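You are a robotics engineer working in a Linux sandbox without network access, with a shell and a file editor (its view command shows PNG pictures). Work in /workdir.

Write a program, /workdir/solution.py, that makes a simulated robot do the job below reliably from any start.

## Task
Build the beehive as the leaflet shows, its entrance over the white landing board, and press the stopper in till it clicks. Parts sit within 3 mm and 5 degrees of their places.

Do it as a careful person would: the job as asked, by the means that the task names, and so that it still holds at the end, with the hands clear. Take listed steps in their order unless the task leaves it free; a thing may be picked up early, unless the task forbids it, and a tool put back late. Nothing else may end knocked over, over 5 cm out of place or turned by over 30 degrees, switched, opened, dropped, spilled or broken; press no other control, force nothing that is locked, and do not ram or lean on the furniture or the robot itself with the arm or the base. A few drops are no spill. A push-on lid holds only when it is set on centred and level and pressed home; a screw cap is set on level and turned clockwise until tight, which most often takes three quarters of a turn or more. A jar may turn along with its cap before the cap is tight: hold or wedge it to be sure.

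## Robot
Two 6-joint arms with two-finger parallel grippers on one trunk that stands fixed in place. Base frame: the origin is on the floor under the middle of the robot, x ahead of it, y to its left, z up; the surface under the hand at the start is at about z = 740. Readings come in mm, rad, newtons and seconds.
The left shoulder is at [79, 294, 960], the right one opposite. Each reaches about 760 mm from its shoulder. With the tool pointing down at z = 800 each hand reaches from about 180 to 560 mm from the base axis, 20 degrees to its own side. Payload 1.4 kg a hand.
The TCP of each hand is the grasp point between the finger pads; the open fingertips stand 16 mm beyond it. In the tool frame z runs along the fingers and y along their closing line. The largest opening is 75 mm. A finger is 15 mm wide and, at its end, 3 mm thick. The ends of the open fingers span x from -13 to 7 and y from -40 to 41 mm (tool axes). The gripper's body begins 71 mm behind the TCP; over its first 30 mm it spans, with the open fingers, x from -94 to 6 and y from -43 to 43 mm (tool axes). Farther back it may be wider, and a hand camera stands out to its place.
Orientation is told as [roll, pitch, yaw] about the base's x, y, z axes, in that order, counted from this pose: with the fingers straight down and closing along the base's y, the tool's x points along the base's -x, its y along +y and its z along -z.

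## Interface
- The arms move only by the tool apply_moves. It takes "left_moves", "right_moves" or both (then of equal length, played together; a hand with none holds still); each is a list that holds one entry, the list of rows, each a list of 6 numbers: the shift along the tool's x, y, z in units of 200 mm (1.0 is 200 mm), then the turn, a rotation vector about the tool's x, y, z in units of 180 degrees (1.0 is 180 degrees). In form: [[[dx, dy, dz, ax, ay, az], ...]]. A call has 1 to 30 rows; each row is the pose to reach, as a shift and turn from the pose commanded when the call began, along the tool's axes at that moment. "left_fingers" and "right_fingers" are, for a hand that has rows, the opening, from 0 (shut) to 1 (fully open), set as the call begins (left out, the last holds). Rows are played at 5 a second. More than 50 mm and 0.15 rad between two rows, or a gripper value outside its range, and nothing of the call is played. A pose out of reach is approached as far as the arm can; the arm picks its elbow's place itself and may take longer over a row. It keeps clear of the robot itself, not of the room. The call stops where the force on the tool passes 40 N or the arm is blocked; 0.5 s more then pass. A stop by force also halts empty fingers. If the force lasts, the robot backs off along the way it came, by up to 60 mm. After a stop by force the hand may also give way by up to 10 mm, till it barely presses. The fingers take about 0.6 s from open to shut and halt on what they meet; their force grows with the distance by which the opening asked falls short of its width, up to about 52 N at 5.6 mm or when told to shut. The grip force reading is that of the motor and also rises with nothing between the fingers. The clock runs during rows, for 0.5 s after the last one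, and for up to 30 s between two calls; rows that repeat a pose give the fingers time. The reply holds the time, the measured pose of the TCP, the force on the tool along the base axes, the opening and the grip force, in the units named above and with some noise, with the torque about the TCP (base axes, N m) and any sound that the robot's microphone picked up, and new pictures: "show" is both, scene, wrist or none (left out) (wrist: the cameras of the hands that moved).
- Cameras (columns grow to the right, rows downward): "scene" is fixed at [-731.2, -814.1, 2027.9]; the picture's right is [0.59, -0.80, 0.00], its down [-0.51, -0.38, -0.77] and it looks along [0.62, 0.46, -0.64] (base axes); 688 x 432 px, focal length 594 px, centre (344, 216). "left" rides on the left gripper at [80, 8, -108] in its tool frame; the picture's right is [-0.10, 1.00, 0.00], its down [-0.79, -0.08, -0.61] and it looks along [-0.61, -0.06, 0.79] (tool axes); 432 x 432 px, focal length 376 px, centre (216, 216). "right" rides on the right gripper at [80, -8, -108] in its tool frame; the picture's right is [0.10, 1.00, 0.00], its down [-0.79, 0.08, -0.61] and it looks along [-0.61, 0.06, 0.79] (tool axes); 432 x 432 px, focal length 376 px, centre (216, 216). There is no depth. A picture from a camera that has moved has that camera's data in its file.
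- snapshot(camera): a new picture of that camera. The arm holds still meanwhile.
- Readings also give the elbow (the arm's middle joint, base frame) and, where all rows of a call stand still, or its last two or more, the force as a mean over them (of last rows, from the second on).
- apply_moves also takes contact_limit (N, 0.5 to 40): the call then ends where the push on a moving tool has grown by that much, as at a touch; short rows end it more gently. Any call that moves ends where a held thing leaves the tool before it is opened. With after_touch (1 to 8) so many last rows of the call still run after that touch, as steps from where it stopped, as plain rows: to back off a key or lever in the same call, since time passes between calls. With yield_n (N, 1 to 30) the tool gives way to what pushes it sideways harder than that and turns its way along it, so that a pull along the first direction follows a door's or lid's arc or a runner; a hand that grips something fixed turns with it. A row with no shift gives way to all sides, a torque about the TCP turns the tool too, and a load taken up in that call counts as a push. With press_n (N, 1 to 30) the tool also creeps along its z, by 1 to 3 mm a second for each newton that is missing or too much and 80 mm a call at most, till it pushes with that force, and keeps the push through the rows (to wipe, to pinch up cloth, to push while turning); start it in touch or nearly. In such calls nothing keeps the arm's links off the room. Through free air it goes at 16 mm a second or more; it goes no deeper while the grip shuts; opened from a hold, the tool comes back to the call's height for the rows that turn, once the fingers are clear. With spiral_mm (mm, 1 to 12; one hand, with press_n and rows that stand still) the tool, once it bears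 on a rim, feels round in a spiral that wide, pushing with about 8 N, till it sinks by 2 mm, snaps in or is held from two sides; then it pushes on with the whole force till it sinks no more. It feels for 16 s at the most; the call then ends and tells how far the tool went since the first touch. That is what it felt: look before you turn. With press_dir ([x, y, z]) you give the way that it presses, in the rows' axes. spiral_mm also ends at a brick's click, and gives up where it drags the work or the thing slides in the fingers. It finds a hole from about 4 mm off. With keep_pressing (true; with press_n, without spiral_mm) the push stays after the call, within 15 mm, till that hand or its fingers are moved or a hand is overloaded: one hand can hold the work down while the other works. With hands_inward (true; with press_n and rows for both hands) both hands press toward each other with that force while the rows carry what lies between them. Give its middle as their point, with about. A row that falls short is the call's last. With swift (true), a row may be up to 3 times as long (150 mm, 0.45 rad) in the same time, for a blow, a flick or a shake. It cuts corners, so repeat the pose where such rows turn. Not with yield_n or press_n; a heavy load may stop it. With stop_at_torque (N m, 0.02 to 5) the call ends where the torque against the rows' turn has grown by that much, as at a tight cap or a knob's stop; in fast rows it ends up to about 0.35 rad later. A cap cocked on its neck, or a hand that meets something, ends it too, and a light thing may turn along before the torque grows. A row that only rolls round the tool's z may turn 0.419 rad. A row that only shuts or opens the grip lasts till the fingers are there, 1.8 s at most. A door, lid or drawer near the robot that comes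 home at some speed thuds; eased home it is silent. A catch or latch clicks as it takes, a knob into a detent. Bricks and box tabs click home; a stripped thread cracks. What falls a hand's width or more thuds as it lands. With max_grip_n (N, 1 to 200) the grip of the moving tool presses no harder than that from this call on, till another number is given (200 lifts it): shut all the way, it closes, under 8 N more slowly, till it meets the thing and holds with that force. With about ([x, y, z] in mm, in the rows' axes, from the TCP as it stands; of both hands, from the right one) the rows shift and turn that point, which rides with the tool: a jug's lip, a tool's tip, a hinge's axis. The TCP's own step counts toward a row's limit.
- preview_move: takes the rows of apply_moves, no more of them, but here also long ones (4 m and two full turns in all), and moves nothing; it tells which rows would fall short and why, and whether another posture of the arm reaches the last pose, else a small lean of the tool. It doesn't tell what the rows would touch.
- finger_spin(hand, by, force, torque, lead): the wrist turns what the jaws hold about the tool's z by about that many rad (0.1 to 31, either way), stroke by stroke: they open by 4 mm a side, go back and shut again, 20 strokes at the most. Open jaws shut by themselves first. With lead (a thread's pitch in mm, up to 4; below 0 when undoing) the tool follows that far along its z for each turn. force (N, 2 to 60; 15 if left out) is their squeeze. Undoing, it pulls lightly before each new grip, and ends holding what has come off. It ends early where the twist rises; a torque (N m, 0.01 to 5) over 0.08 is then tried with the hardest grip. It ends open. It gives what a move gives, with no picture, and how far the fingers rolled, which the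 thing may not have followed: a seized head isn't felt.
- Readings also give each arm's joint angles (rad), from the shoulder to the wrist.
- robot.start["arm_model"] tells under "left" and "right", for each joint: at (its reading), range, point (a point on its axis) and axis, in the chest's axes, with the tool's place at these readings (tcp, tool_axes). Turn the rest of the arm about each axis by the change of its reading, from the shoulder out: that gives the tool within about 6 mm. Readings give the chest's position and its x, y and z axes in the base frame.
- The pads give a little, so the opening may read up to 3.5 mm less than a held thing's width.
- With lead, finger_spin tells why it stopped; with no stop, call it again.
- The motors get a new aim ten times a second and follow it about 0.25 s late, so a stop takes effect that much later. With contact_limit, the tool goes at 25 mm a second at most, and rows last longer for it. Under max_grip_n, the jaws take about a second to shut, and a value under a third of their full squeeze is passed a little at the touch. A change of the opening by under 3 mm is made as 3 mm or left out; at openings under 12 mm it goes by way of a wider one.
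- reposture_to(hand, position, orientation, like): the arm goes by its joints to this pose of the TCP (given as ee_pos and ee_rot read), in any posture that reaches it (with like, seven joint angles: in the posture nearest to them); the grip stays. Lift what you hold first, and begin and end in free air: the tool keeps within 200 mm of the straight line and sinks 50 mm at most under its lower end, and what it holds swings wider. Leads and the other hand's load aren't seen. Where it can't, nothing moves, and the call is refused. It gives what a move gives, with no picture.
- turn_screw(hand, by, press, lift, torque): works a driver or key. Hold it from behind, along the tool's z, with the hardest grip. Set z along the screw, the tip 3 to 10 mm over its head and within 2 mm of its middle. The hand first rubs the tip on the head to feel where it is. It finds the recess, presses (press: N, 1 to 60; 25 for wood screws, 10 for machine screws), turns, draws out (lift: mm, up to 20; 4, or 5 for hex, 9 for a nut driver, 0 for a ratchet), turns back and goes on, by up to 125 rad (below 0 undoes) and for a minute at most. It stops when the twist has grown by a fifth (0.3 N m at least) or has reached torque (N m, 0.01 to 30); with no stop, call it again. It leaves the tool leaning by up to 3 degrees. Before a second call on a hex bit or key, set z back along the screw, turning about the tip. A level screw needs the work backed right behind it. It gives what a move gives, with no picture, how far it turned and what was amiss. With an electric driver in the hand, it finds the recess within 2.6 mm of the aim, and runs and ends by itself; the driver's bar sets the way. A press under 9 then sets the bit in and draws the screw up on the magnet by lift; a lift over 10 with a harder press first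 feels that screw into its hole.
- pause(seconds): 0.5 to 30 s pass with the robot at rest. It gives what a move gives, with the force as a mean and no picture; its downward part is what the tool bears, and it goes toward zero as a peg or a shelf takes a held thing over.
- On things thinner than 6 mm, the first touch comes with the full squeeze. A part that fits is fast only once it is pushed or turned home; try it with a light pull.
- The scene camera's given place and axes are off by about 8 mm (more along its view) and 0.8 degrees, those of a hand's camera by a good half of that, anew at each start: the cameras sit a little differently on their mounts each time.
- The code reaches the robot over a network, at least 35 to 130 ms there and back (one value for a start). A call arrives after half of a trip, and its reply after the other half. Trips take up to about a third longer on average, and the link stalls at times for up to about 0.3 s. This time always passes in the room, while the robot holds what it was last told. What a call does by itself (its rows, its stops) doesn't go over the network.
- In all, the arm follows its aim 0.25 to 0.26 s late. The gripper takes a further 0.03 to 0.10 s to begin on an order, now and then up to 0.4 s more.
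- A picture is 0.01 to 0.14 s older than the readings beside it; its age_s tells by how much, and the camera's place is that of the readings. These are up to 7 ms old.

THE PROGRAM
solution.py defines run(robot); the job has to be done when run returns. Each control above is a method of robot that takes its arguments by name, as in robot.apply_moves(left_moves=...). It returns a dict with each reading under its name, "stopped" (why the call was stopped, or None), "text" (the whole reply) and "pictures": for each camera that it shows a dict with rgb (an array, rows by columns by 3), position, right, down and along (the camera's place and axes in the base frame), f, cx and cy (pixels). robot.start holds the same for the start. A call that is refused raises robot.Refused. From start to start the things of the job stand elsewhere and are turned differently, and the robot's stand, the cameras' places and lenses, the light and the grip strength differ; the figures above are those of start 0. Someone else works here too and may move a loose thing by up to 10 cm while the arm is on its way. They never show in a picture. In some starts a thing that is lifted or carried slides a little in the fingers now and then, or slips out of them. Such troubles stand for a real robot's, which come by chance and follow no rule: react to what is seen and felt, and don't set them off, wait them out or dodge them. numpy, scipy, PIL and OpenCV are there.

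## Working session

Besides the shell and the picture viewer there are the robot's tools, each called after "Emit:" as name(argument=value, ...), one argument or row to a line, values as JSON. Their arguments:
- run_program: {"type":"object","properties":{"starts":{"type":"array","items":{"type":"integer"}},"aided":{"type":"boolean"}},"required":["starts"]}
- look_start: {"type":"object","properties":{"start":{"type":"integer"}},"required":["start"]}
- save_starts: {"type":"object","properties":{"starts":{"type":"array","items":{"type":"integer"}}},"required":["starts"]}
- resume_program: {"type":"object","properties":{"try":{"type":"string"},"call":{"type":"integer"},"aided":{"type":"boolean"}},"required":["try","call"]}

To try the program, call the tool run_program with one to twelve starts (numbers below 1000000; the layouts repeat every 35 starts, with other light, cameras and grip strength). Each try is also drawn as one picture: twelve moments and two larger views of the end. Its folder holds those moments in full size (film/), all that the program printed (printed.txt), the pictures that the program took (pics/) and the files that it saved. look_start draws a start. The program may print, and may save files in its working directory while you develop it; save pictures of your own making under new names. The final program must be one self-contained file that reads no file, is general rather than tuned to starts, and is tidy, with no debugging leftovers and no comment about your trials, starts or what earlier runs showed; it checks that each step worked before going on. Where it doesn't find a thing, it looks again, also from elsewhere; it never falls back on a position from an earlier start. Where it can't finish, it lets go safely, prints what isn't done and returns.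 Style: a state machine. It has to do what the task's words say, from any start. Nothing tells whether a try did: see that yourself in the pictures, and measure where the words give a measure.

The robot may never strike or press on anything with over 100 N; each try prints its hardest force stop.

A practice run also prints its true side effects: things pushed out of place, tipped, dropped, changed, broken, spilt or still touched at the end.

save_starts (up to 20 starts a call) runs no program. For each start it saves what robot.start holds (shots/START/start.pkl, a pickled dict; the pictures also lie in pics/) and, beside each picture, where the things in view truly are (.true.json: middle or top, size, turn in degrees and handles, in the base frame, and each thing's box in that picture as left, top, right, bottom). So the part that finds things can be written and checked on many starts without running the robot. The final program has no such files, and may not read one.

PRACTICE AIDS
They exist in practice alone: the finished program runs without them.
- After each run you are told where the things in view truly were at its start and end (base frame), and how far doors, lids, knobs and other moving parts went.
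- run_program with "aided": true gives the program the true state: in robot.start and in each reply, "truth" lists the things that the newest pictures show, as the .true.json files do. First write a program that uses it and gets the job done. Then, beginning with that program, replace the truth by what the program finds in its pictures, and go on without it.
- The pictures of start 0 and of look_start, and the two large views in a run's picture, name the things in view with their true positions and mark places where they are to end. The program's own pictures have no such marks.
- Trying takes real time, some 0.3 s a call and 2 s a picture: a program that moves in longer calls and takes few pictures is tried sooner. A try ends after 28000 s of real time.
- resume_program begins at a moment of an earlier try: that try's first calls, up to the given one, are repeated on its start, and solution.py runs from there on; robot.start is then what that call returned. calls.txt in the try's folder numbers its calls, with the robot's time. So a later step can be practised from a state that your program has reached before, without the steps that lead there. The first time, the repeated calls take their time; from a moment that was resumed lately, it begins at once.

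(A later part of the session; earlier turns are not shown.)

```bash
cd /workdir; cat dev/src/g_planner.py; cat dev/src/d_arm.py
```

```text
# ---------------------------------------------------------------- planning

TILTS = rad(np.array([-24, -16, -8, 0, 7, 14, 18, 22, 28, 35, 42, 48, 54]))
HOVER = 55.0
OPEN_GAP, RELEASE_GAP = 18.0, 9.0
TRAVEL_ROOM = 28.0
LEG_COST = 3.0
PULLS = (100, 70, 40)
LOOKOUTS = np.array(sorted([(reach * np.cos(angle), reach * np.sin(angle), rise) for reach in (50, 100, 150, 200, 250)
                            for angle in rad(np.arange(0, 360, 30)) for rise in (15, -45, -100)], key=norm))
STAGING_SPOTS = np.array([(x, y, TABLE) for x in range(230, 610, 25) for y in range(-400, 620, 25)], float)


@dataclass
class Grips:
    """Ways to hold a part: the tool's poses in its frame, its widths there, and what speaks against each."""
    poses: np.ndarray
    widths: np.ndarray
    penalties: np.ndarray


def grips_at(holds):
    """The grips at some holds, with the fingers in every tilt."""
    grips = []
    for (place, bearing, width, penalty), tilt in itertools.product(holds, TILTS):
        ahead = PAD[Z] * np.sin(tilt) - PAD[X] * np.cos(tilt)
        drop = 16 * np.cos(tilt) + max(7 * np.sin(tilt), -5 * np.sin(tilt))
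        grips.append((shift(place) @ turn(Z, bearing) @ tool_pose([-ahead, 0, drop], 0, tilt), width,
                      penalty + (tilt / rad(28)) ** 2))
    return Grips(*map(np.array, zip(*grips)))


def grips_round(kind):
    """The grips from all round the middle of a part that has toppled."""
    poses = [shift(kind.core) @ tool_pose(np.zeros(3), np.pi / 2, tilt) @ shift([0, 0, -11])
             for tilt in rad(np.arange(0, 360, 6))]
    return Grips(np.array(poses), np.full(len(poses), kind.holds[0][2]), np.zeros(len(poses)))


def upward(tool):
    """The way in which open fingers come free of what they stand round."""
    return unit(np.cross(np.cross(tool[..., :3, Y], AXES[Z]), tool[..., :3, Y]))


@dataclass
class Leg:
    """One carry of a part: to its seat, or else to a free place on the table."""
    arm: Arm
    grip: np.ndarray        # the tool's pose in the part's frame
    width: float            # the part's width between the fingers
    base: Thing             # the part that takes it, or WORLD
    place: np.ndarray       # its pose in that frame
    choice: tuple           # the numbers of the arm and of the grip

    def goal(self):
        return self.place if self.base is WORLD else self.base.pose @ self.place

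    def way(self, kind):
        """The direction in which a part enters its place."""
        return -AXES[Z] if self.base is WORLD else self.goal()[:3, :3] @ kind.entry


class Planner:
    """Chooses arms, grips, viewpoints and paths that keep clear of everything known."""

    def __init__(self, scene):
        self.scene = scene

    def obstacles(self, but=None):
        return [(TRUNK, np.eye(4))] + [(thing.shape, thing.pose) for thing in self.scene.things
                                       if thing is not but and thing.pose[Z, 3] > 0]

    def clearance(self, arm, joints, opening, obstacles, load=None):
        """The free room round an arm, its hand and its load in each of many postures."""
        frames = chain(arm.parent.pose, joints)
        hand = hand_points(min(opening, FULL_OPENING))
        # The robot keeps clear of itself by its own readings.
        as_read = carry(chain(arm.root, arm.to_motors(joints))[-1], hand[:, :3])
        own = TRUNK.distance(as_read.reshape(-1, 3)).reshape(as_read.shape[:2]).min(1) - 9
        if load is not None:
            hand = np.vstack([hand, np.pad(carry(load.local, load.shape.points[::2]), ((0, 0), (0, 1)))])
        centres, radii = arm_spheres(frames)
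        points = np.concatenate([centres[:, 3:], carry(frames[-1], hand[:, :3])], 1)
        radii = np.r_[radii[3:], hand[:, 3]]
        room = np.minimum(points[..., Z] - TABLE, 100 + radii)
        for shape, pose in obstacles:
            corners = carry(pose, cuboid(*shape.bounds()))
            near = np.all((points > corners.min(0) - 80) & (points < corners.max(0) + 80), axis=-1)
            if near.any():
                room[near] = np.minimum(room[near], shape.distance(carry(inv(pose), points[near])))
        return np.minimum((room - radii).min(1), own)

    def strain(self, arm, tools, opening, obstacles):
        """The cost of tool poses for an arm. The first axis runs along each one's way out."""
        joints = arm.solve(tools)
        margin = arm.margin(joints).min(0)
        fits = margin > 0.06
        room = np.full(margin.shape, -np.inf)
        if fits.any():
            room[fits] = self.clearance(arm, joints[:, fits].reshape(-1, 6), opening,
                                        obstacles).reshape(len(tools), -1).min(0)
        eyes = (tools[0] @ arm.camera.local)[:, :3, 3]
        blind = TRUNK.distance(0.65 * eyes + 0.35 * tools[0, :, :3, 3]) < 12
        cost = (2 * np.maximum(1 - margin / 0.3, 0) ** 2 + 0.05 * joints[0, :, 5] ** 2 + 0.3 * joints[0, :, 4] ** 2
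                + 1.5 * blind + np.where(room > 0, np.maximum(1 - room / 2, 0) / 2, 6 - room))
        return np.where(room > -2.5, cost, np.inf)

    def site(self, thing, pose, spins, grips, gap, way_in=None):
        """For each arm and grip, the cost of having a part at a pose, and the best of its spins there."""
        tools = pose @ spins[:, None] @ grips.poses
        ways = [height * upward(tools) for height in (0, HOVER / 2, HOVER)]
        ways += [] if way_in is None else [ways[0] + way_in, ways[0] + way_in + (0, 0, 30)]
        ways, slant = shift(np.array(ways)) @ tools, abs(tools[..., Z, Y])
        usable = (tools[..., Z, Z] < -0.55) & (slant < slant.min() + 0.3)
        obstacles = self.obstacles(thing) + [(thing.shape, pose)]
        costs = np.full((2,) + usable.shape, np.inf)
        for (hand, arm), width in itertools.product(enumerate(self.scene.arms), set(grips.widths)):
            these = usable & (grips.widths == width)
            if these.any():
                costs[hand][these] = self.strain(arm, ways[:, these], width + gap, obstacles)
        costs += grips.penalties / 2 + 10 * slant ** 2
        return costs.min(1), spins[costs.argmin(1)]

    def staging_poses(self, thing, stances, count):
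        """Poses on the table, well apart from one another, where a part could be put down."""
        room = np.min([shape.distance(carry(inv(pose), STAGING_SPOTS + (0, 0, 12)))
                       for shape, pose in self.obstacles(thing)], axis=0) - thing.shape.radius()
        room -= 30 * (norm(STAGING_SPOTS - self.scene.floor.pose[:3, 3], axis=1) < 150 + thing.shape.radius())
        merit = np.where(room > 18, np.minimum(room, 60) - abs(STAGING_SPOTS[:, Y]) / 4, -np.inf)
        merit[np.argmin(norm(STAGING_SPOTS - thing.pose[:3, 3], axis=1) - 3 * np.minimum(room, 20))] += 200
        merit[room.argmax()] = max(merit[room.argmax()], -200)
        spots = []
        while len(spots) < count and np.isfinite(merit.max()):
            spots.append(STAGING_SPOTS[merit.argmax()])
            merit[norm(STAGING_SPOTS - spots[-1], axis=1) < 60] = -np.inf
        yaws = np.arange(0, 2 * np.pi / max(thing.kind.turns, 1), rad(30))
        return [shift(spot) @ turn(Z, yaw) @ thing.kind.stance(stance) for spot in spots for stance in stances
                for yaw in (yaws if thing.kind.turns or stance else yaws[:1])]

    def first_leg(self, thing, base, seat, tried):
        """The first carry on the cheapest way of a part to its seat, or None if there is no way."""
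        kind, goal, toppled = thing.kind, base.pose @ seat, thing.toppled()
        grips, spins = grips_round(kind) if toppled else grips_at(kind.holds), kind.spins()
        way_in = -(kind.depth + 8) * goal[:3, :3] @ kind.entry
        sites = [self.site(thing, thing.pose, spins, grips, OPEN_GAP),
                 self.site(thing, goal, spins, grips, RELEASE_GAP, way_in)]
        for hand, grip in tried:
            sites[0][0][hand] += 0.5 + 1.2 * np.exp(-((np.arange(len(grips.poses)) - grip) / 3) ** 2)
        if np.isinf(sites[0][0]).all():
            return None
        places, rest = [thing.pose, seat], [np.inf, np.inf if toppled else 0.0]
        if (sites[0][0] + sites[1][0]).min() + rest[1] > LEG_COST + 0.5:
            for place in self.staging_poses(thing, kind.rests + kind.leans if toppled else (0,), 4 if toppled else 11):
                turned = lean(place) > 0.01 and not kind.turns
                sites.append(self.site(thing, place, spins[::12] if turned else spins, grips, OPEN_GAP))
                places.append(place)
                rest.append(LEG_COST + 10 * lean(place) if toppled and lean(place) < 0.5 else np.inf)
        costs, rest = np.array([cost for cost, _ in sites]), np.array(rest)
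        costs[1] *= 1.5
        legs = np.array([(cost + costs).min((1, 2)) for cost in costs]) + LEG_COST
        for _ in range(2):
            rest = np.minimum(rest, (legs + rest).min(1))
        stop = 1 + int((legs[0] + rest)[1:].argmin())
        DEBUG and print('  plan cost %.1f' % (legs[0, stop] + rest[stop]), end=' ')
        if not np.isfinite(legs[0, stop] + rest[stop]):
            return None
        hand, grip = np.unravel_index((costs[0] + costs[stop]).argmin(), costs[0].shape)
        here, there = sites[0][1][hand, grip], sites[stop][1][hand, grip]
        return Leg(self.scene.arms[hand], here @ grips.poses[grip], grips.widths[grip], base if stop == 1 else WORLD,
                   places[stop] @ there @ inv(here), (hand, grip))

    def allows(self, leg):
        """Whether the held part can reach the leg's goal as it now lies in the fingers."""
        arm, part = leg.arm, leg.arm.load
        backs = np.outer([0, -part.kind.depth - 4], leg.way(part.kind))
        joints = arm.solve(shift(backs) @ leg.goal() @ inv(part.local))
        room = self.clearance(arm, joints, arm.opening, self.obstacles(part))
        DEBUG and print('  allows margin %.2f room %.1f' % (arm.margin(joints).min(), room.min()))
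        return arm.margin(joints).min() > 0.025 and room.min() > -5

    @staticmethod
    def rise_to_see(arm, tool):
        """How far a loaded hand has to rise from a pose for its camera to see the load past the trunk."""
        for rise in range(0, 40, 4):
            pose = lift(rise) @ tool
            points = carry(pose @ arm.load.local, arm.load.shape.points)
            if TRUNK.hides((pose @ arm.camera.local)[:3, 3], points, -2).mean() < 0.15:
                break
        return rise

    def parking(self, leg, tried):
        """A leg that puts the held part down wherever it can as it now lies in the fingers."""
        part, hand = leg.arm.load, self.scene.arms.index(leg.arm)
        grips = Grips(inv(part.local)[None], np.array([leg.width]), np.zeros(1))
        choices = []
        for place in self.staging_poses(part, part.kind.rests, 12):
            costs, spins = self.site(part, place, part.kind.spins(), grips, OPEN_GAP)
            cost = (min(costs[hand, 0], 50) + norm(place[:2, 3] - part.pose[:2, 3]) / 300 + 3 * lean(place)
                    + sum(norm(place[:3, 3] - other) < 30 for other in tried))
            choices.append((cost, place @ spins[hand, 0]))
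        return Leg(leg.arm, grips.poses[0], leg.width, WORLD, min(choices, key=lambda choice: choice[0])[1], leg.choice)

    def pusher(self, spot, way, force):
        """An arm and the pose in which its shut fingertips touch a spot, fit to push it one way."""
        tools = np.array([tool_pose(spot, bearing, tilt) @ shift(-SHUT_TIP)
                          for tilt in TILTS for bearing in rad(np.arange(0, 360, 15))])
        reach = ((carry(tools, cuboid((-5, -2, 16), (7, 2, 16))) - spot) @ way).max(1)
        tools = shift(-reach[:, None] * way) @ tools
        ways = shift(np.array([-4 * way, -15 * way, -15 * way + (0, 0, 30)]))
        choices = []
        for arm in self.scene.arms:
            for tool, cost in zip(tools, self.strain(arm, ways[:, None] @ tools, 0, self.obstacles())):
                give = arm.give(arm.solve(tool), force * way)
                choices.append((cost + 6 * norm(give) + 3 * lean(tool @ DOWN) ** 2, arm, tool))
        cost, arm, tool = min(choices, key=lambda choice: choice[0])
        return (arm, tool) if np.isfinite(cost) else (None, None)

    def puller(self, thing):
        """An arm and the first and last pose of a pull, with its shut fingertips behind a part's first wall."""
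        points, obstacles = carry(thing.pose, thing.shape.points), self.obstacles(thing)
        middle = np.r_[points[:, :2].mean(0), carry(thing.pose, np.vstack(thing.shape.hulls))[:, Z].max() - 2]
        arm = min(self.scene.arms, key=lambda arm: norm(arm.root[:3, 3] - middle))
        bearing = np.arctan2(*(middle - arm.root[:3, 3])[1::-1])
        outward = turn(Z, bearing)[:3, X]
        ray = middle + np.outer(np.arange(-110, 110), outward)
        inside = thing.shape.distance(carry(inv(thing.pose), ray)) < 0
        walls, choices = ray[:-1][inside[:-1] & ~inside[1:]], [(np.inf, None)]
        tilts, rolls = (grid.ravel() for grid in np.meshgrid(rad(np.arange(0, 76, 2)), rad([0, -45, 45, -85, 85])))
        # The steeper the fingers stand, the deeper they can reach down behind the wall.
        dips = np.outer(np.cos(tilts) ** 4, 7 * outward - 9 * AXES[Z])
        for wall, beyond, length, aside in itertools.product(walls[:1], (4, 0, -4, -8, -12), PULLS, rad([0, -25, 25])):
            pull = -length * turn(Z, bearing + aside)[:3, X]
            swept = np.vstack([points + pull / 2, points + 1.15 * pull])
            if min(shape.distance(carry(inv(pose), swept)).min() for shape, pose in obstacles) > 10:
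                ways = np.array([tool_pose(wall + beyond * outward + dips + share * (pull - (0, 0, 3)), bearing,
                                           tilts * (1 - share * length / 250)) @ turn(Z, rolls) @ shift(-SHUT_TIP)
                                 for share in (0, 0.5, 1)])
                costs = self.strain(arm, np.vstack([ways, lift(30) @ ways]), 0, obstacles) + 4 * ways[0, :, Z, Z]
                choices.append((costs.min() + abs(aside) - length / 15 - beyond / 3, ways[::2, costs.argmin()]))
        cost, tools = min(choices, key=lambda choice: choice[0])
        DEBUG and tools is not None and print('  puller cost %.1f tilt %.0f' % (cost, np.degrees(lean(tools[0] @ DOWN))), arm.solve(tools[0]) * 57.3, (tools @ shift(SHUT_TIP))[:, :3, 3] - middle)
        return (arm, tools) if np.isfinite(cost) else (None, None)

    def path(self, arm, goal, opening):
        """Joint angles from where an arm stands to a goal (up, across and down), and whether that way is free."""
        ends = to_polar(np.array([arm.joints, goal]))
        obstacles, best = self.obstacles(arm.load), (-np.inf, None)
        for rise, pull in itertools.product((-400, 0, 25, 50, 80, 120, 160, 210, 260), (0, 70, 140, -70)):
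            high = ends.copy()
            high[:, 2] = np.maximum(ends[:, 2], min(ends[:, 2].max() + rise, 330))
            reach = np.sqrt(np.maximum(512 ** 2 - high[:, 2] ** 2, 0))
            high[:, 1] = np.where(high[:, 2] > ends[:, 2], np.minimum(ends[:, 1], reach), ends[:, 1])
            corners = np.array([ends[0], high[0], high.mean(0) - (0, pull, 0, 0, 0, 0), high[1], ends[1]])
            lengths = norm(np.diff(corners, axis=0) * (450, 1, 1, 250, 250, 120), axis=1) + 1e-6
            along = np.linspace(0, lengths.sum(), int(lengths.sum() / 14) + 3)
            polar = np.array([np.interp(along, np.r_[0, np.cumsum(lengths)], column) for column in corners.T]).T
            joints = arm.within_limits(from_polar(polar))
            room = self.clearance(arm, joints, opening, obstacles, arm.load)
            needed = np.minimum(np.minimum(room[0] + np.maximum(0.4 * along - 10, -1),
                                           room[-1] + np.maximum(0.4 * along[::-1] - 10, -1)), TRAVEL_ROOM)
            merit = np.minimum(room - needed, 0).min() - 0.002 * lengths.sum()
            if merit > best[0]:
                best = (merit, joints, np.all(room > np.minimum(needed, 0) - 2))
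                DEBUG and setattr(self, 'room', room.min())
            if np.all(room >= needed):
                break
        DEBUG and best[0] < -5 and self.room < 10 and print('  tight path %.1f room %.1f' % (best[0], self.room), best[2])
        return best[1:]

    def viewpoint(self, target, distance, merit=None, tried=()):
        """An arm and its joint angles that bring a place into the free upper part of its picture."""
        choices = []
        for arm in self.scene.arms:
            ahead = carry(arm.camera.local, distance * unit(np.array([[0, -0.2, 1]])))[0]
            tools = np.array([tool_pose(target, bearing, tilt) @ shift(-ahead) for tilt in rad([-20, -5, 10, 25, 40])
                              for bearing in rad(np.arange(0, 360, 15))])
            joints = arm.solve(tools)
            tools, joints = tools[arm.margin(joints) > 0.08], joints[arm.margin(joints) > 0.08]
            rooms = self.clearance(arm, joints, FULL_OPENING, self.obstacles()) if len(joints) else []
            for tool, posture, room in zip(tools, joints, rooms):
                eye = (tool @ arm.camera.local)[:3, 3]
                hidden = sum(shape.hides(carry(inv(pose), eye[None])[0], carry(inv(pose), target[None]), -5)[0]
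                             for shape, pose in self.obstacles() if shape.distance(carry(inv(pose), target[None])) > 8)
                cost = (0.3 * norm(posture - arm.joints) + lean(tool @ DOWN) + max(25 - room, 0) / 5 + 3 * hidden
                        + sum(2 * np.exp(-norm(eye - other) / 60) for other in tried) - (merit(eye) if merit else 0))
                if room > 8:
                    choices.append((cost, arm, posture))
        return min(choices, key=lambda choice: choice[0])[1:] if choices else (None, None)

    def lookout(self, view, tool):
        """The pose nearest to a given one from which a loaded hand's camera sees enough of the hive."""
        arm, load = view.arm, view.arm.load
        tools = shift(LOOKOUTS) @ tool
        joints = arm.solve(tools)
        free = (arm.margin(joints) > 0.08) & (self.clearance(arm, joints, arm.opening, self.obstacles(load), load) > 14)
        for pose in [tool, *tools[free]]:
            back = inv(pose @ arm.camera.local)
            placed = [(thing.shape, back @ thing.pose) for thing in self.scene.large if thing.seated]
            others = [(load.shape, back @ pose @ load.local), (TRUNK, back)]
            for k, (shape, seen) in enumerate(placed):
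                points = view.outline(shape, seen, others + placed[:k] + placed[k + 1:])[0]
                if len(points) > 30 and (len(points) / len(view.outline(shape, seen)[0])
                                         > 0.04 + least_share(carry(seen, points)[:, Z].mean(), True)):
                    return pose
        return tool
# ---------------------------------------------------------------- arms

FULL_OPENING = 75.0
STAND_SAG, STAND_SPREAD = -0.008, [20, 4, 6, 0.006, 0.006, 0]
OFFSET_SPREAD = [0.008, 0.006, 0.008, 0.05, 0.028, 0.035]
FLEX, FLEX_SPREAD = [0, 0.0005, 0.0035, 0.018, 0.04, 0], [0, 0.0008, 0.0015, 0.005, 0.03, 0]
PLAY_SPREAD = [0.0015, 0.0012, 0.001, 0.001, 0.001, 0.002]
DRIFT_SPREAD = [0.0012, 0.001, 0.0015, 0.0025, 0.0025, 0.0025]
STIFFNESS = np.array([80, 80, 80, 10, 10, 10]) * 1e3
FRICTION = np.array([0.005, 0.004, 0.011, 0.010, 0.009, 0.008])
FRICTION_PER_LOAD = np.array([0, 0.001, 0, 0, 0, 0])
SLACK = np.array([0, -0.003, -0.003, -0.001, 0, 0])
SWAY = np.array([1, 1, -1, 1, 1, -1])
ROW_SHIFT, ROW_TURN, MOST_ROWS = 44.0, 0.135, 28


def camera_pose(shot):
    pose = shift(shot["position"])
    pose[:3, :3] = Rotation.from_matrix(np.c_[shot["right"], shot["down"], shot["along"]]).as_matrix()
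    return pose


class Arm:
    """One arm: where it truly is, and how to move its soft, sticking joints exactly."""

    def __init__(self, robot, side, belief):
        self.robot, self.side, self.belief = robot, side, belief
        self.hand = 1 if side == "left" else -1
        self.root = shift([60, 300 * self.hand, 960])
        self.parent = Body(belief, None, self.root @ turn(Y, STAND_SAG), STAND_SPREAD)
        self.errors = np.outer([0, 1, 0, 0], FLEX)
        self.slot = belief.enrol(self, OFFSET_SPREAD + FLEX_SPREAD + PLAY_SPREAD + DRIFT_SPREAD)
        self.motors = None
        self.sense = np.zeros(6)
        self.slack = SLACK.copy()
        self.load = None
        self.clicked = False
        self.read(robot.start)
        self.aim = self.motors.copy()
        self.command = chain(self.root, self.aim)[-1]
        mount = inv(self.command) @ camera_pose(robot.start["pictures"][side])
        self.camera = Body(belief, self, mount, [4, 4, 4.5, 0.007, 0.007, 0.007])
        belief.absorb(WORLD, self, self.command, np.diag([1 / 9, 1 / 36, 1 / 9, 0, 0, 0]), np.zeros(6))

    def read(self, reply):
        """Take the joint angles from a reply, sharpened by its reading of the tool's pose."""
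        angle, flip = reply[self.side + "_joint angles"], -self.hand
        motors = np.array([flip * angle[0], angle[1], angle[3] - np.pi / 2, angle[4] - np.pi / 2,
                           -flip * (angle[5] - np.pi / 2), -flip * angle[6]])
        tool = shift(reply[self.side + "_ee_pos"])
        tool[:3, :3] = Rotation.from_euler("xyz", reply[self.side + "_ee_rot"]).as_matrix() @ DOWN[:3, :3]
        frames = chain(self.root, motors)
        weight = np.array([0.006] * 3 + [1.0] * 3)
        slope = weight[:, None] * adjoint(inv(frames[-1])) @ joint_twists(frames)
        motors += np.linalg.solve(slope.T @ slope + np.eye(6), slope.T @ (weight * as_step(inv(frames[-1]) @ tool)))
        self.reply, self.opening = reply, max(reply[self.side + "_grip_width"], 0.0)
        self.clicked |= any(sound in str(reply.get("heard")) for sound in ("click", "snap"))
        self.arrive(motors)

    def arrive(self, motors):
        if self.motors is not None:
            kept = np.exp(-0.03 - norm(motors - self.motors) / 0.8)
            self.errors[3] *= kept
            self.belief.fade(slice(self.slot.stop - 6, self.slot.stop), kept, DRIFT_SPREAD)
        self.motors = motors
        self.causes = np.array([np.ones(6), self.torques(motors), self.sense, np.ones(6)])
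        self.nudge(np.zeros(24))

    def nudge(self, step):
        self.errors += step.reshape(4, 6)
        self.joints = self.motors + (self.errors * self.causes).sum(0)
        self.frames = chain(self.parent.pose, self.joints)
        self.pose = self.frames[-1]

    def twists(self):
        return (joint_twists(self.frames)[:, None] * self.causes).reshape(6, 24)

    def to_motors(self, joints):
        """The readings at which the joints truly have these angles."""
        offset, flex, play, drift = self.errors
        return joints - offset - flex * self.torques(joints) - play * self.sense - drift

    def solve(self, tool):
        return solve_joints(self.parent.pose, tool)

    def margin(self, joints):
        return np.minimum(joint_margin(joints), joint_margin(joints - self.errors[0]))

    def within_limits(self, joints):
        return np.clip(joints, JOINT_LOW + 0.025 + self.errors[0], JOINT_HIGH - 0.025 + self.errors[0])

    def payload(self):
        if self.load is None:
            return ()
        return ((6, self.load.kind.mass, carry(self.load.local, self.load.shape.bounds()).mean(0)),)

    def torques(self, joints):
        return gravity_torques(joints, LINK_MASSES + self.payload())

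    def friction(self, motors):
        return FRICTION + FRICTION_PER_LOAD * np.abs(self.torques(motors))

    def lead(self, motors):
        """How far the aims have to lie off for the soft joints to rest at these angles."""
        return self.slack - 1e3 * gravity_torques(motors, self.payload()) / STIFFNESS

    def effort(self, aims):
        """The steps between aims, as shares of the longest row."""
        poses = chain(self.root, aims)[-1]
        steps = as_step(inv(poses[:-1]) @ poses[1:])
        return np.maximum(norm(steps[:, :3], axis=1) / ROW_SHIFT, norm(steps[:, 3:], axis=1) / ROW_TURN)

    def play(self, aims, opening=None, show=False, **options):
        """Send joint aims, one row each. Tells whether they were played to the end."""
        corners = np.vstack([self.aim, aims])
        pieces = np.ceil(self.effort(corners) - 0.07).clip(1).astype(int)
        poses = chain(self.root, np.vstack([np.linspace(a, b, count + 1)[1:]
                                            for a, b, count in zip(corners, corners[1:], pieces)]))[-1]
        if opening is not None:
            options[self.side + "_fingers"] = float(np.clip(opening / FULL_OPENING, 0, 1))
        while len(poses):
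            rows = as_step(inv(self.command) @ poses[:MOST_ROWS]) / np.repeat([200, np.pi], 3)
            count = int(np.argmax(np.r_[norm(rows[:, 3:], axis=1) > 0.8, True]))
            options[self.side + "_moves"] = [rows[:count].tolist()]
            try:
                self.read(self.robot.apply_moves(show="wrist" if show and count == len(poses) else "none", **options))
            except self.robot.Refused:
                self.aim = solve_joints(self.root, self.command)
                return False
            self.command, poses = poses[count - 1], poses[count:]
            if self.reply["stopped"] or "out of reach" in self.reply["text"]:
                self.resume()
                return False
        self.aim = aims[-1]
        return True

    def resume(self):
        """After a call that was cut short, the command lies about where the arm stands."""
        self.aim, self.sense, self.slack = self.motors.copy(), np.zeros(6), SLACK.copy()
        self.command = chain(self.root, self.aim)[-1]

    def follow(self, path, pace=1.0, **options):
        """Move along a close-spaced path of true joint angles, leading each joint by its friction."""
        motors = self.to_motors(np.asarray(path))
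        senses = []
        for step in np.diff(motors, axis=0, prepend=[self.motors]):
            self.sense = np.clip(self.sense + step / 0.003, -1, 1)
            senses.append(self.sense)
        aims = np.vstack([self.aim, motors + self.lead(motors) + self.friction(motors) * senses])
        clock = np.r_[0, np.cumsum(self.effort(aims) / pace + 1e-6)]
        speed = np.minimum(np.arange(1, int(clock[-1]) + 3) / 2, 1)
        speed = np.minimum(speed, speed[::-1])
        times = np.cumsum(speed) / speed.sum() * clock[-1]
        return self.play(np.array([np.interp(times, clock, aim) for aim in aims.T]).T, **options)

    def give(self, joints, force):
        """How far the aims have to lie off for the fingertips to push with a force."""
        frames = chain(self.root, joints)
        twists = joint_twists(frames)
        return force @ (twists[:3] + np.cross(twists[3:].T, (frames[-1] @ shift(PAD))[:3, 3]).T) / STIFFNESS

    def sway(self, path, strengths, pushes=np.zeros(3), **options):
        """Follow a short path, pushing with given forces, each joint rocked so that none sticks."""
        motors = self.to_motors(np.asarray(path))
        motors = motors + self.give(self.joints, pushes)
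        rocking = np.outer(np.asarray(strengths) * (-1) ** np.arange(len(strengths)), SWAY) * self.friction(motors)
        self.sense = np.zeros(6)
        return self.play(motors + self.lead(motors) + rocking, **options)

    def settle(self, joints, **options):
        """Come to rest exactly at true joint angles close by."""
        done = self.sway([joints] * 9, [2.0, 2.0, 1.7, 1.5, 1.3, 1.1, 0.9, 0.6, 0], **options)
        if done:
            miss = np.clip(self.to_motors(joints) - self.motors, -0.025, 0.025)
            self.slack += 0.8 * miss - 0.55 * np.clip(miss, -0.6 * FRICTION, 0.6 * FRICTION)
        return done

    def rest(self):
        """Aim where the arm stands, so that a stop of the other arm leaves its command as it is."""
        self.play([self.motors])

    def set_fingers(self, opening, **options):
        return self.play([self.aim] * 5, opening=opening, **options)
```

```bash
cd /workdir; cat dev/src/f_scene.py
```

```text
# ---------------------------------------------------------------- the scene

ON_TABLE = np.array([15, 15, 0.15, 0.001, 0.001, 0.15])
ANYHOW = np.array([15, 15, 12, 0.12, 0.12, 0.15])
FIT_FREEDOM = np.diag(np.square([1, 1, 1, 0.015, 0.015, 0.015]))
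GOOD_FIT, SURPRISE = 0.5, 30.0
# How a part may slide between the pads: steps of the tool's frame there.
SLIDE_SPREAD = np.array([3, 0.2, 4, 0.005, 0.12, 0.005])
SLIDES = np.array([(x, 0, z, 0, pitch, 0) for x in range(-8, 9) for z in range(-5, 13)
                   for pitch in rad(np.arange(-24, 25, 1.5))])


def least_share(distance, vague):
    """How much of a thing's outline has to be in view to measure it."""
    return max(0.4 * vague, min((distance - 200) / 300, 0.6))


class Verdict(enum.Enum):
    """What a picture tells of a thing."""
    SEEN = enum.auto()
    HIDDEN = enum.auto()        # too little of it is in view
    AMISS = enum.auto()         # the little that is in view doesn't fit
    GONE = enum.auto()


class Thing(Body):
    """A thing of the scene. It lies on the table, rides in a hand or sits in the hive."""

    def __init__(self, belief, kind):
        super().__init__(belief, None, np.eye(4), np.zeros(6))
        self.kind, self.shape = kind, kind.shape
        self.known = self.seated = self.fallen = False
        self.votes = np.zeros(4)

    def toppled(self):
        return self.kind.core is not None and lean(self.pose) > 0.6

    def facing_known(self):
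        """Whether its marks have told its quarter turns apart."""
        return not self.kind.spots or self.votes[0] - self.votes[1::self.kind.turns].max() > 1.2


class View(Picture):
    """The newest picture of an arm's camera, with the state of the arm at that moment."""

    def __init__(self, arm):
        super().__init__(arm.reply["pictures"][arm.side])
        self.arm, self.camera = arm, arm.camera
        self.motors, self.sense, self.opening = arm.motors, arm.sense, arm.opening
        self.verdicts = {}

    def recall(self):
        self.arm.sense = self.sense
        self.arm.arrive(self.motors)

    def before(self, pose):
        return inv(self.camera.pose) @ pose

    def on_level(self, pixels, height):
        """Where the rays through pixels meet a level plane."""
        pose = self.camera.pose
        rays = self.rays(pixels) @ pose[:3, :3].T
        return pose[:3, 3] + rays * (height - pose[Z, 3]) / np.minimum(rays[..., Z:], -0.01)

    def agreement(self, shape, pose, paint, free):
        """How much more of its paint lies on a shape than round it."""
        cover = self.silhouette(shape.hulls, pose)
        inner, outer = cover * free, (cv2.dilate(cover, np.ones((15, 15))) - cv2.dilate(cover, np.ones((5, 5)))) * free
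        return (paint * inner).sum() / (inner.sum() + 20) - (paint * outer).sum() / (outer.sum() + 20)


class Scene:
    """What is known of the things on the table, kept up to date from the hands' pictures."""

    def __init__(self, robot):
        self.belief = Belief()
        self.arms = [Arm(robot, side, self.belief) for side in ("left", "right")]
        self.things = [Thing(self.belief, kind) for kind in (
            FLOOR, NEST, BROOD, HONEY, ROOF, LEAFLET, JAR, JAR, HOLDER, DIVIDER, SPOUT, CUP, CUP, STOPPER)]
        self.floor, self.large, self.leaflet, self.small = (
            self.things[0], self.things[:5], self.things[5], self.things[6:])
        self.floor.seated = True
        self.table_tint = {}

    def known(self):
        return [thing for thing in self.things if thing.known or thing.parent is not WORLD]

    def hive(self):
        return [thing for thing in self.things if thing.seated]

    def top(self):
        """The uppermost large part of the hive so far."""
        return [thing for thing in self.large if thing.seated][-1]

    def other(self, arm):
        return self.arms[arm is self.arms[0]]

    def calibrate(self, arm, views):
        """Learn the table's colour in an arm's camera, and where the fingertips lie before it."""
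        self.table_tint[arm] = np.median([view.tint[:150] for view in views], axis=(0, 1, 2))
        for sides in ((-1, 1), (0,)):
            alike = [view for view in views if (view.opening > 30) == (len(sides) == 2)]
            half = np.mean([view.opening for view in alike]) / 2 + FINGERTIP[Y]
            tips = np.array([(FINGERTIP[X], side * half, FINGERTIP[Z]) for side in sides])
            pixels, pose = find_fingertips(alike, len(sides)), inv(arm.camera.local)
            miss = (pixels - alike[0].project(carry(pose, tips))).ravel()
            slope = alike[0].slopes(pose, np.repeat(tips, 2, axis=0), np.tile(np.eye(2), (len(sides), 1)))
            doubt = slope @ self.belief.doubt(arm.camera, arm) @ slope.T + 4 * np.eye(len(miss))
            if miss @ np.linalg.solve(doubt, miss) < SURPRISE:
                self.belief.absorb(arm.camera, arm, pose, slope.T @ slope / 2, slope.T @ miss / 2)

    def observe(self, arm, wanted=()):
        """Study the picture that an arm has just taken, and search it for the wanted things."""
        view = View(arm)
        self.mask_hands(view)
        things = [thing for thing in self.things if thing is not self.leaflet and (thing.known or thing in wanted)]
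        self.study(view, things)
        return view

    def mask_hands(self, view):
        other = self.other(view.arm)
        view.block(hand_solids(view.opening), inv(view.camera.local), 4)
        centres, radii = arm_spheres(other.frames)
        view.block([centre + cuboid([-radius] * 3, [radius] * 3) for centre, radius in zip(centres, radii)],
                   view.before(np.eye(4)), 2)
        view.block(hand_solids(other.opening), view.before(other.pose), 6)

    def occluders(self, view, thing, but=()):
        poses = [(other.shape, view.before(other.pose)) for other in self.known() if other not in (thing, *but)]
        return ([(shape, pose) for shape, pose in poses if norm(pose[:2, 3]) < pose[Z, 3] + 2 * shape.radius()]
                + [(TRUNK, view.before(np.eye(4)))])

    def uncovered(self, view, thing, but=()):
        """The pixels that no hand and no other known thing covers."""
        cover = np.float32(view.blocked)
        for shape, pose in self.occluders(view, thing, but):
            cover += view.silhouette(shape.solids(), pose)
        return cv2.dilate(cover, np.ones((3, 3))) == 0

    def study(self, view, things, strictness=0.0):
        """Update things from a view, and note in the view what it tells of each."""
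        DEBUG > 1 and print('view', view.arm.side, view.arm.pose[:3, 3].round())
        def telling_first(thing):
            minor = thing in self.small and thing.parent is not view.arm
            return not thing.known, minor, norm(view.before(thing.pose)[:3, 3])

        for thing in sorted(things, key=telling_first):
            if view.verdicts.get(thing) is Verdict.SEEN:
                continue
            verdict = self.track(view, thing) if thing in self.known() else Verdict.GONE
            missing = verdict is Verdict.GONE or verdict is not Verdict.SEEN and not thing.known
            if missing and (thing is self.top() or thing.parent is WORLD and not thing.seated):
                thing.known = False
                verdict = Verdict.SEEN if self.discover(view, thing, strictness) else Verdict.GONE
            if verdict is Verdict.SEEN:
                thing.known = True
                self.tell_facing(view, thing)
            view.verdicts[thing] = verdict

    def track(self, view, thing):
        """Measure a thing near its expected pose."""
        shape, pose, others = thing.shape, view.before(thing.pose), self.occluders(view, thing)
        points = view.outline(shape, pose, others)[0]
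        if len(points) < 14:
            return Verdict.HIDDEN
        if thing.parent is view.arm:
            return self.track_in_hand(view, thing, others)
        doubt = self.belief.doubt(view.camera, thing)
        slope = view.slopes(pose, np.repeat(points, 2, axis=0), np.tile(np.eye(2), (len(points), 1)))
        blur = np.sqrt(((slope @ doubt) * slope).sum(1).mean())
        share = len(points) / len(view.outline(shape, pose)[0])
        distance = carry(pose, points)[:, Z].mean()
        vague = blur * distance / view.focal > 3
        if share < least_share(distance, vague):
            return Verdict.HIDDEN
        sighting = Sighting(pose)
        if blur < 6 or not vague:
            sighting = view.fit(shape, pose, 4 * doubt + FIT_FREEDOM, others, 2 + 2 * blur)
        if sighting.quality < GOOD_FIT + 0.15:
            paint = view.paint(thing.kind.colour, self.table_tint[view.arm])
            offset, _ = view.match(shape, pose, int(min(20 + 3 * blur, 120)), paint)
            moved = doubt + np.diag(np.square(ON_TABLE * [1, 1, 1, 1, 1, 0])) / 9 * (not vague)
            start = view.shifted(pose, points.mean(0), moved, offset)
            second = view.fit(shape, start, 4 * doubt + 9 * FIT_FREEDOM, others)
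            if (second.quality > sighting.quality + 0.08 and second.count > 0.6 * len(points)
                    and view.agreement(shape, second.pose, paint, self.uncovered(view, thing)) > 0.2):
                sighting = second
        DEBUG > 1 and print('   track', thing.kind.name, 'blur %.1f share %.2f q %.2f n %d' % (blur, share, sighting.quality, sighting.count), round(self.surprise(view, thing, sighting)) if sighting.count else '')
        if sighting.quality < GOOD_FIT:
            return Verdict.GONE if share > 0.45 and sighting.quality < 0.4 else Verdict.AMISS
        if self.surprise(view, thing, sighting) > SURPRISE:
            if share < 0.2 or sighting.quality < GOOD_FIT + 0.15:
                return Verdict.AMISS
            if norm(carry(sighting.pose, points) - carry(pose, points), axis=1).mean() > 3:
                self.unsettle(thing)
        self.believe(view, thing, sighting)
        return Verdict.SEEN

    def track_in_hand(self, view, thing, others):
        """Measure a held part, which may have slid between the pads."""
        shape, pose, pads = thing.shape, view.before(thing.pose), view.arm.pose @ shift(PAD)
        self.belief.loosen(thing, SLIDE_SPREAD / 12, pads)
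        doubt = 4 * self.belief.doubt(view.camera, thing) + FIT_FREEDOM
        sighting = view.fit(shape, pose, doubt, others, 3)
        slide = adjoint(inv(thing.pose) @ pads) * SLIDE_SPREAD
        trials = view.before(pads) @ shift(SLIDES[:, :3]) @ turn(Y, SLIDES[:, 4]) @ inv(pads) @ thing.pose
        ranks, sizes = view.rank(shape, pose, trials), SLIDES / SLIDE_SPREAD
        ranks *= 1 - 0.01 * (sizes ** 2).sum(1)
        needed = sighting.quality + 0.05
        for _ in range(5):
            best = ranks.argmax()
            ranks[norm(sizes - sizes[best], axis=1) < 0.6] = 0
            other = view.fit(shape, trials[best], doubt + slide @ slide.T, others, 2)
            if other.quality > needed and other.count > 0.6 * sighting.count:
                sighting, needed = other, other.quality
        DEBUG > 1 and print('   held', thing.kind.name, 'q %.2f n %d' % (sighting.quality, sighting.count), round(self.surprise(view, thing, sighting)) if sighting.count else '', as_step(inv(view.before(pads)) @ sighting.pose @ inv(thing.pose) @ pads) * D6)
        if sighting.quality < GOOD_FIT:
            return Verdict.AMISS
        if self.surprise(view, thing, sighting) > 12:
            self.belief.loosen(thing, SLIDE_SPREAD, pads)
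        self.believe(view, thing, sighting)
        return Verdict.SEEN

    def believe(self, view, thing, sighting):
        """Take in a sighting, the less the more it surprises."""
        trust = min(1, 12 / (self.surprise(view, thing, sighting) + 1))
        self.belief.absorb(view.camera, thing, sighting.pose, trust * sighting.info, trust * sighting.pull)

    def surprise(self, view, thing, sighting):
        """The squared distance, in standard deviations, between a sighting and what was expected."""
        prior = inv(self.belief.doubt(view.camera, thing) + 0.01 * FIT_FREEDOM)
        gap = as_step(inv(view.before(thing.pose)) @ sighting.pose)
        step = np.linalg.solve(prior + sighting.info, sighting.info @ gap + sighting.pull)
        return step @ prior @ step + (step - gap) @ sighting.info @ (step - gap)

    def unsettle(self, thing):
        """Allow for a thing having moved since it was last seen."""
        if thing.parent is WORLD:
            self.belief.loosen(thing, [8, 8, 0, 0, 0, 0.1])
        else:
            self.belief.loosen(thing, [2, 2, 2, 0.04, 0.04, 0.04])
        if isinstance(thing.parent, Thing):
            self.unsettle(self.floor)

    def take(self, arm, thing, grip):
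        """The fingers have shut on a thing: it rides with them, drawn flat between their pads."""
        self.belief.rehang(thing, arm)
        self.belief.loosen(thing, [1.0, 3.0, 1.0, 0.04, 0.02, 0.04], arm.pose @ shift(PAD))
        closing, pad = grip[:3, Y], grip[:3, 3]
        level = np.cross(closing, AXES[Z])
        slopes = np.array([np.r_[closing, np.cross(pad, closing)] / 0.6, np.r_[0, 0, 0, level] / 0.015,
                           np.r_[0, 0, 0, AXES[Z]] / 0.01 * bool(thing.kind.turns)])
        self.belief.absorb(arm, thing, inv(grip), slopes.T @ slopes, np.zeros(6))
        arm.load = thing

    def discover(self, view, thing, strictness):
        """Look for a thing anywhere in a view, beginning with the patches of its colour."""
        root = self.floor if thing.seated else thing
        memory, finds = (root.local, self.belief.cov.copy()), []
        free = self.uncovered(view, thing, self.hive() * thing.seated)
        paint = view.paint(thing.kind.colour, self.table_tint[view.arm]) * free
        _, _, stats, centres = cv2.connectedComponentsWithStats(np.uint8(cv2.GaussianBlur(paint, (0, 0), 2.5) > 0.3))
        patches = np.argsort(-stats[1:, cv2.CC_STAT_AREA])[:10] + 1
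        for (stances, spread), patch in itertools.product(self.ways_to_lie(thing), patches):
            self.lay_down(view, thing, centres[patch], stances[0], spread * [1, 1, 1, 1, 1, 0])
            area = view.silhouette(thing.shape.hulls, view.before(thing.pose)).sum() + 1
            if not (in_work_area(thing.pose[:3, 3]) and 0.2 < stats[patch, cv2.CC_STAT_AREA] / area < 2.2):
                continue
            trials = self.likely_poses(view, thing, stances, paint, int(0.5 * area ** 0.5) + 4)
            closer = view.project(carry(trials[0][0], thing.shape.bounds()).mean(0))
            if norm(closer - centres[patch]) > 10:
                self.lay_down(view, thing, closer, stances[0], spread * [1, 1, 1, 1, 1, 0])
                trials = trials[:2] + self.likely_poses(view, thing, stances, paint, int(0.2 * area ** 0.5) + 4)
            for pose, stance in trials:
                merit, sighting = self.verify(view, thing, pose, stance, spread, paint, free, strictness)
                if merit:
                    finds.append((merit - 0.1 * (spread is ANYHOW), sighting, stance, spread))
        if not finds:
            root.local, self.belief.cov = memory
            return False
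        _, sighting, stance, spread = max(finds, key=lambda find: find[0])
        self.lay_like(view, thing, sighting.pose, stance, spread)
        self.belief.absorb(view.camera, thing, sighting.pose, sighting.info, sighting.pull)
        if thing is root:
            thing.votes = np.zeros(4)
        return True

    def ways_to_lie(self, thing):
        """Groups of poses about the vertical through the origin in which a thing may lie, each with its doubt."""
        kind = thing.kind

        def turned(level, stances, count):
            return np.array([lift(level) @ turn(Z, rad(10 * step)) @ stance
                             for stance in stances for step in range(count)])

        upright = turned(TABLE, [kind.stance(0)], 36 // kind.turns if kind.turns else 1)
        if thing.seated and thing is not self.floor:
            return [(turned(thing.pose[Z, 3], [turn(Z, heading(thing.pose) - rad(40))], 9), ON_TABLE)]
        if not thing.fallen:
            return [(upright, ON_TABLE)]
        if kind.core is None:
            leaning = [kind.stance(0)] + [kind.stance(16, axis) for axis in rad(np.arange(0, 360, 45))]
            return [(upright, ON_TABLE)] + [(turned(level, leaning, len(upright)), ANYHOW)
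                                            for level in {TABLE, max(TABLE, round(thing.pose[Z, 3], -1))}]
        lying = [turned(TABLE, [kind.stance(rest)], 36 if kind.turns or rest % 180 else 1) for rest in kind.rests]
        return [(stances, ON_TABLE) for stances in lying]

    def lay_down(self, view, thing, pixel, stance, spread):
        """Start a thing afresh in a stance, with its middle at a pixel; the hive goes with a seated one."""
        middle = carry(stance, thing.shape.bounds()).mean(0)
        pose, root = shift(view.on_level(pixel, middle[Z]) - middle) @ stance, self.floor if thing.seated else thing
        self.belief.restart(root, pose @ inv(thing.pose) @ root.pose, spread)

    def lay_like(self, view, thing, seen, stance, spread):
        """Start a thing afresh in a stance, placed and turned like a pose before the camera."""
        self.lay_down(view, thing, view.project(carry(seen, thing.shape.bounds()).mean(0)),
                      turn(Z, heading(view.camera.pose @ seen @ inv(stance))) @ stance, spread)

    def likely_poses(self, view, thing, stances, paint, reach):
        """The few stances and distances in which a thing that lies in the first stance matches the picture best."""
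        middle, trials = thing.shape.bounds().mean(0), []
        pose, doubt = view.before(thing.pose), self.belief.doubt(view.camera, thing)
        step = 2 * (thing.pose[Z, :3] @ doubt[:3, :3] @ thing.pose[Z, :3]) ** 0.5
        for deeper in (-step, 0, step) if step * reach > pose[Z, 3] else (0,):
            placed = view.shifted(pose, middle, doubt, [0, 0, deeper])
            trials += [(*view.match(thing.shape, placed @ inv(stances[0]) @ stance, reach, paint), placed, stance)
                       for stance in stances]
        return [(view.shifted(placed, middle, doubt, offset) @ inv(stances[0]) @ stance, stance)
                for offset, _, placed, stance in sorted(trials, key=lambda trial: -trial[1])[:4 + len(trials) // 100]]

    def verify(self, view, thing, pose, stance, spread, paint, free, strictness):
        """Fit a thing from a likely pose. Gives the merit of that find, 0 if it isn't the thing, and the fit."""
        shape = thing.shape
        self.lay_like(view, thing, pose, stance, spread)
        doubt, others = self.belief.doubt(view.camera, thing), self.occluders(view, thing)
        widest = 2.5 + view.silhouette(shape.hulls, pose).sum() ** 0.5 / 30
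        sighting = view.fit(shape, pose, doubt, others, widest)
        for widest, needless in ((widest, 0.7), (widest, 0.6), (4, 1)):
            if 0.3 < sighting.quality < needless:
                sighting = view.fit(shape, sighting.pose, doubt, others, widest)
        share = sighting.count / (len(view.outline(shape, sighting.pose)[0]) + 1)
        agreement = view.agreement(shape, sighting.pose, paint, free)
        self.lay_like(view, thing, sighting.pose, stance, spread)
        DEBUG > 1 and print('     try', thing.kind.name, thing.pose[:3, 3].round(), 'lean %.0f' % np.degrees(lean(thing.pose)), 'q %.2f n %d share %.2f agree %.2f' % (sighting.quality, sighting.count, share, agreement), round(self.surprise(view, thing, sighting)) if sighting.count else '')
        found = (sighting.quality > 0.58 + strictness and share > 0.5 + strictness and agreement > 0.25
                 and self.surprise(view, thing, sighting) < SURPRISE)
        return found * (sighting.quality + 0.3 * agreement + 0.4 * np.log(sighting.count + 1)), sighting

    def tell_facing(self, view, thing):
        """Weigh the quarter turns of a loose square thing by the marks in view."""
        if not thing.kind.spots or thing.parent is not WORLD or thing.seated and thing is not self.top():
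            return
        others = self.occluders(view, thing)
        for quarter in range(4):
            pose = view.before(thing.pose @ turn(Z, quarter * np.pi / 2))
            for spot in thing.kind.spots:
                hidden = thing.shape.hides(inv(pose)[:3, 3], spot[1:], 0.5).any()
                if not hidden and view.shows(carry(pose, spot), others).all():
                    thing.votes[quarter] += view.stands_out(spot, pose)
        DEBUG > 1 and print('   votes', thing.kind.name, thing.votes)
        quarter = int(thing.votes.argmax())
        self.belief.reframe(thing, turn(Z, quarter * np.pi / 2))
        thing.votes = np.roll(thing.votes, -quarter)

    def find_leaflet(self, views):
        """Find the line where the white sheet stands on the table."""
        rims = []
        for view in views:
            view.recall()
            white = view.paint(LEAFLET.colour, self.table_tint[view.arm]) * self.uncovered(view, self.leaflet) > 0.5
            white = cv2.morphologyEx(np.uint8(white), cv2.MORPH_OPEN, np.ones((3, 3)))
            rims += [view.on_level(rim[:, 0], TABLE)[:, :2]
                     for rim in cv2.findContours(white, cv2.RETR_EXTERNAL, cv2.CHAIN_APPROX_NONE)[0]
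                     if cv2.contourArea(cv2.convexHull(rim)) > 4000]
        points = np.vstack(rims + [np.zeros((0, 2))])
        points = points[in_work_area(points)]
        trials = []
        for yaw in rad(np.arange(-135, -45, 0.5)) if len(points) else ():
            across, behind = (points @ turn(Z, yaw)[:2, :2]).T
            front = np.percentile(behind, 3)
            foot = across[abs(behind - front) < 5]
            trials.append((len(foot), turn(Z, yaw) @ shift([np.percentile(foot, [0.5, 99.5]).mean(), front, TABLE])))
        if trials:
            pose = max(trials, key=lambda trial: trial[0])[1]
            self.belief.restart(self.leaflet, pose @ turn(X, -LEAFLET_LEAN), np.zeros(6))
            self.leaflet.known = True

    def digest_survey(self, views):
        """Work through the survey's pictures: large things first, as they show the arms' errors best."""
        for arm in self.arms:
            self.calibrate(arm, [view for view in views if view.arm is arm])
        for view in views:
            view.recall()
            self.mask_hands(view)
        for things, strictness in ((self.large, 0.15), (self.large, 0.0), (self.small, 0.15), (self.small, 0.0)):
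            if things is self.small and not self.leaflet.known:
                self.find_leaflet(views)
            for view in views:
                view.recall()
                self.study(view, things, strictness)

DEBUG = False
```

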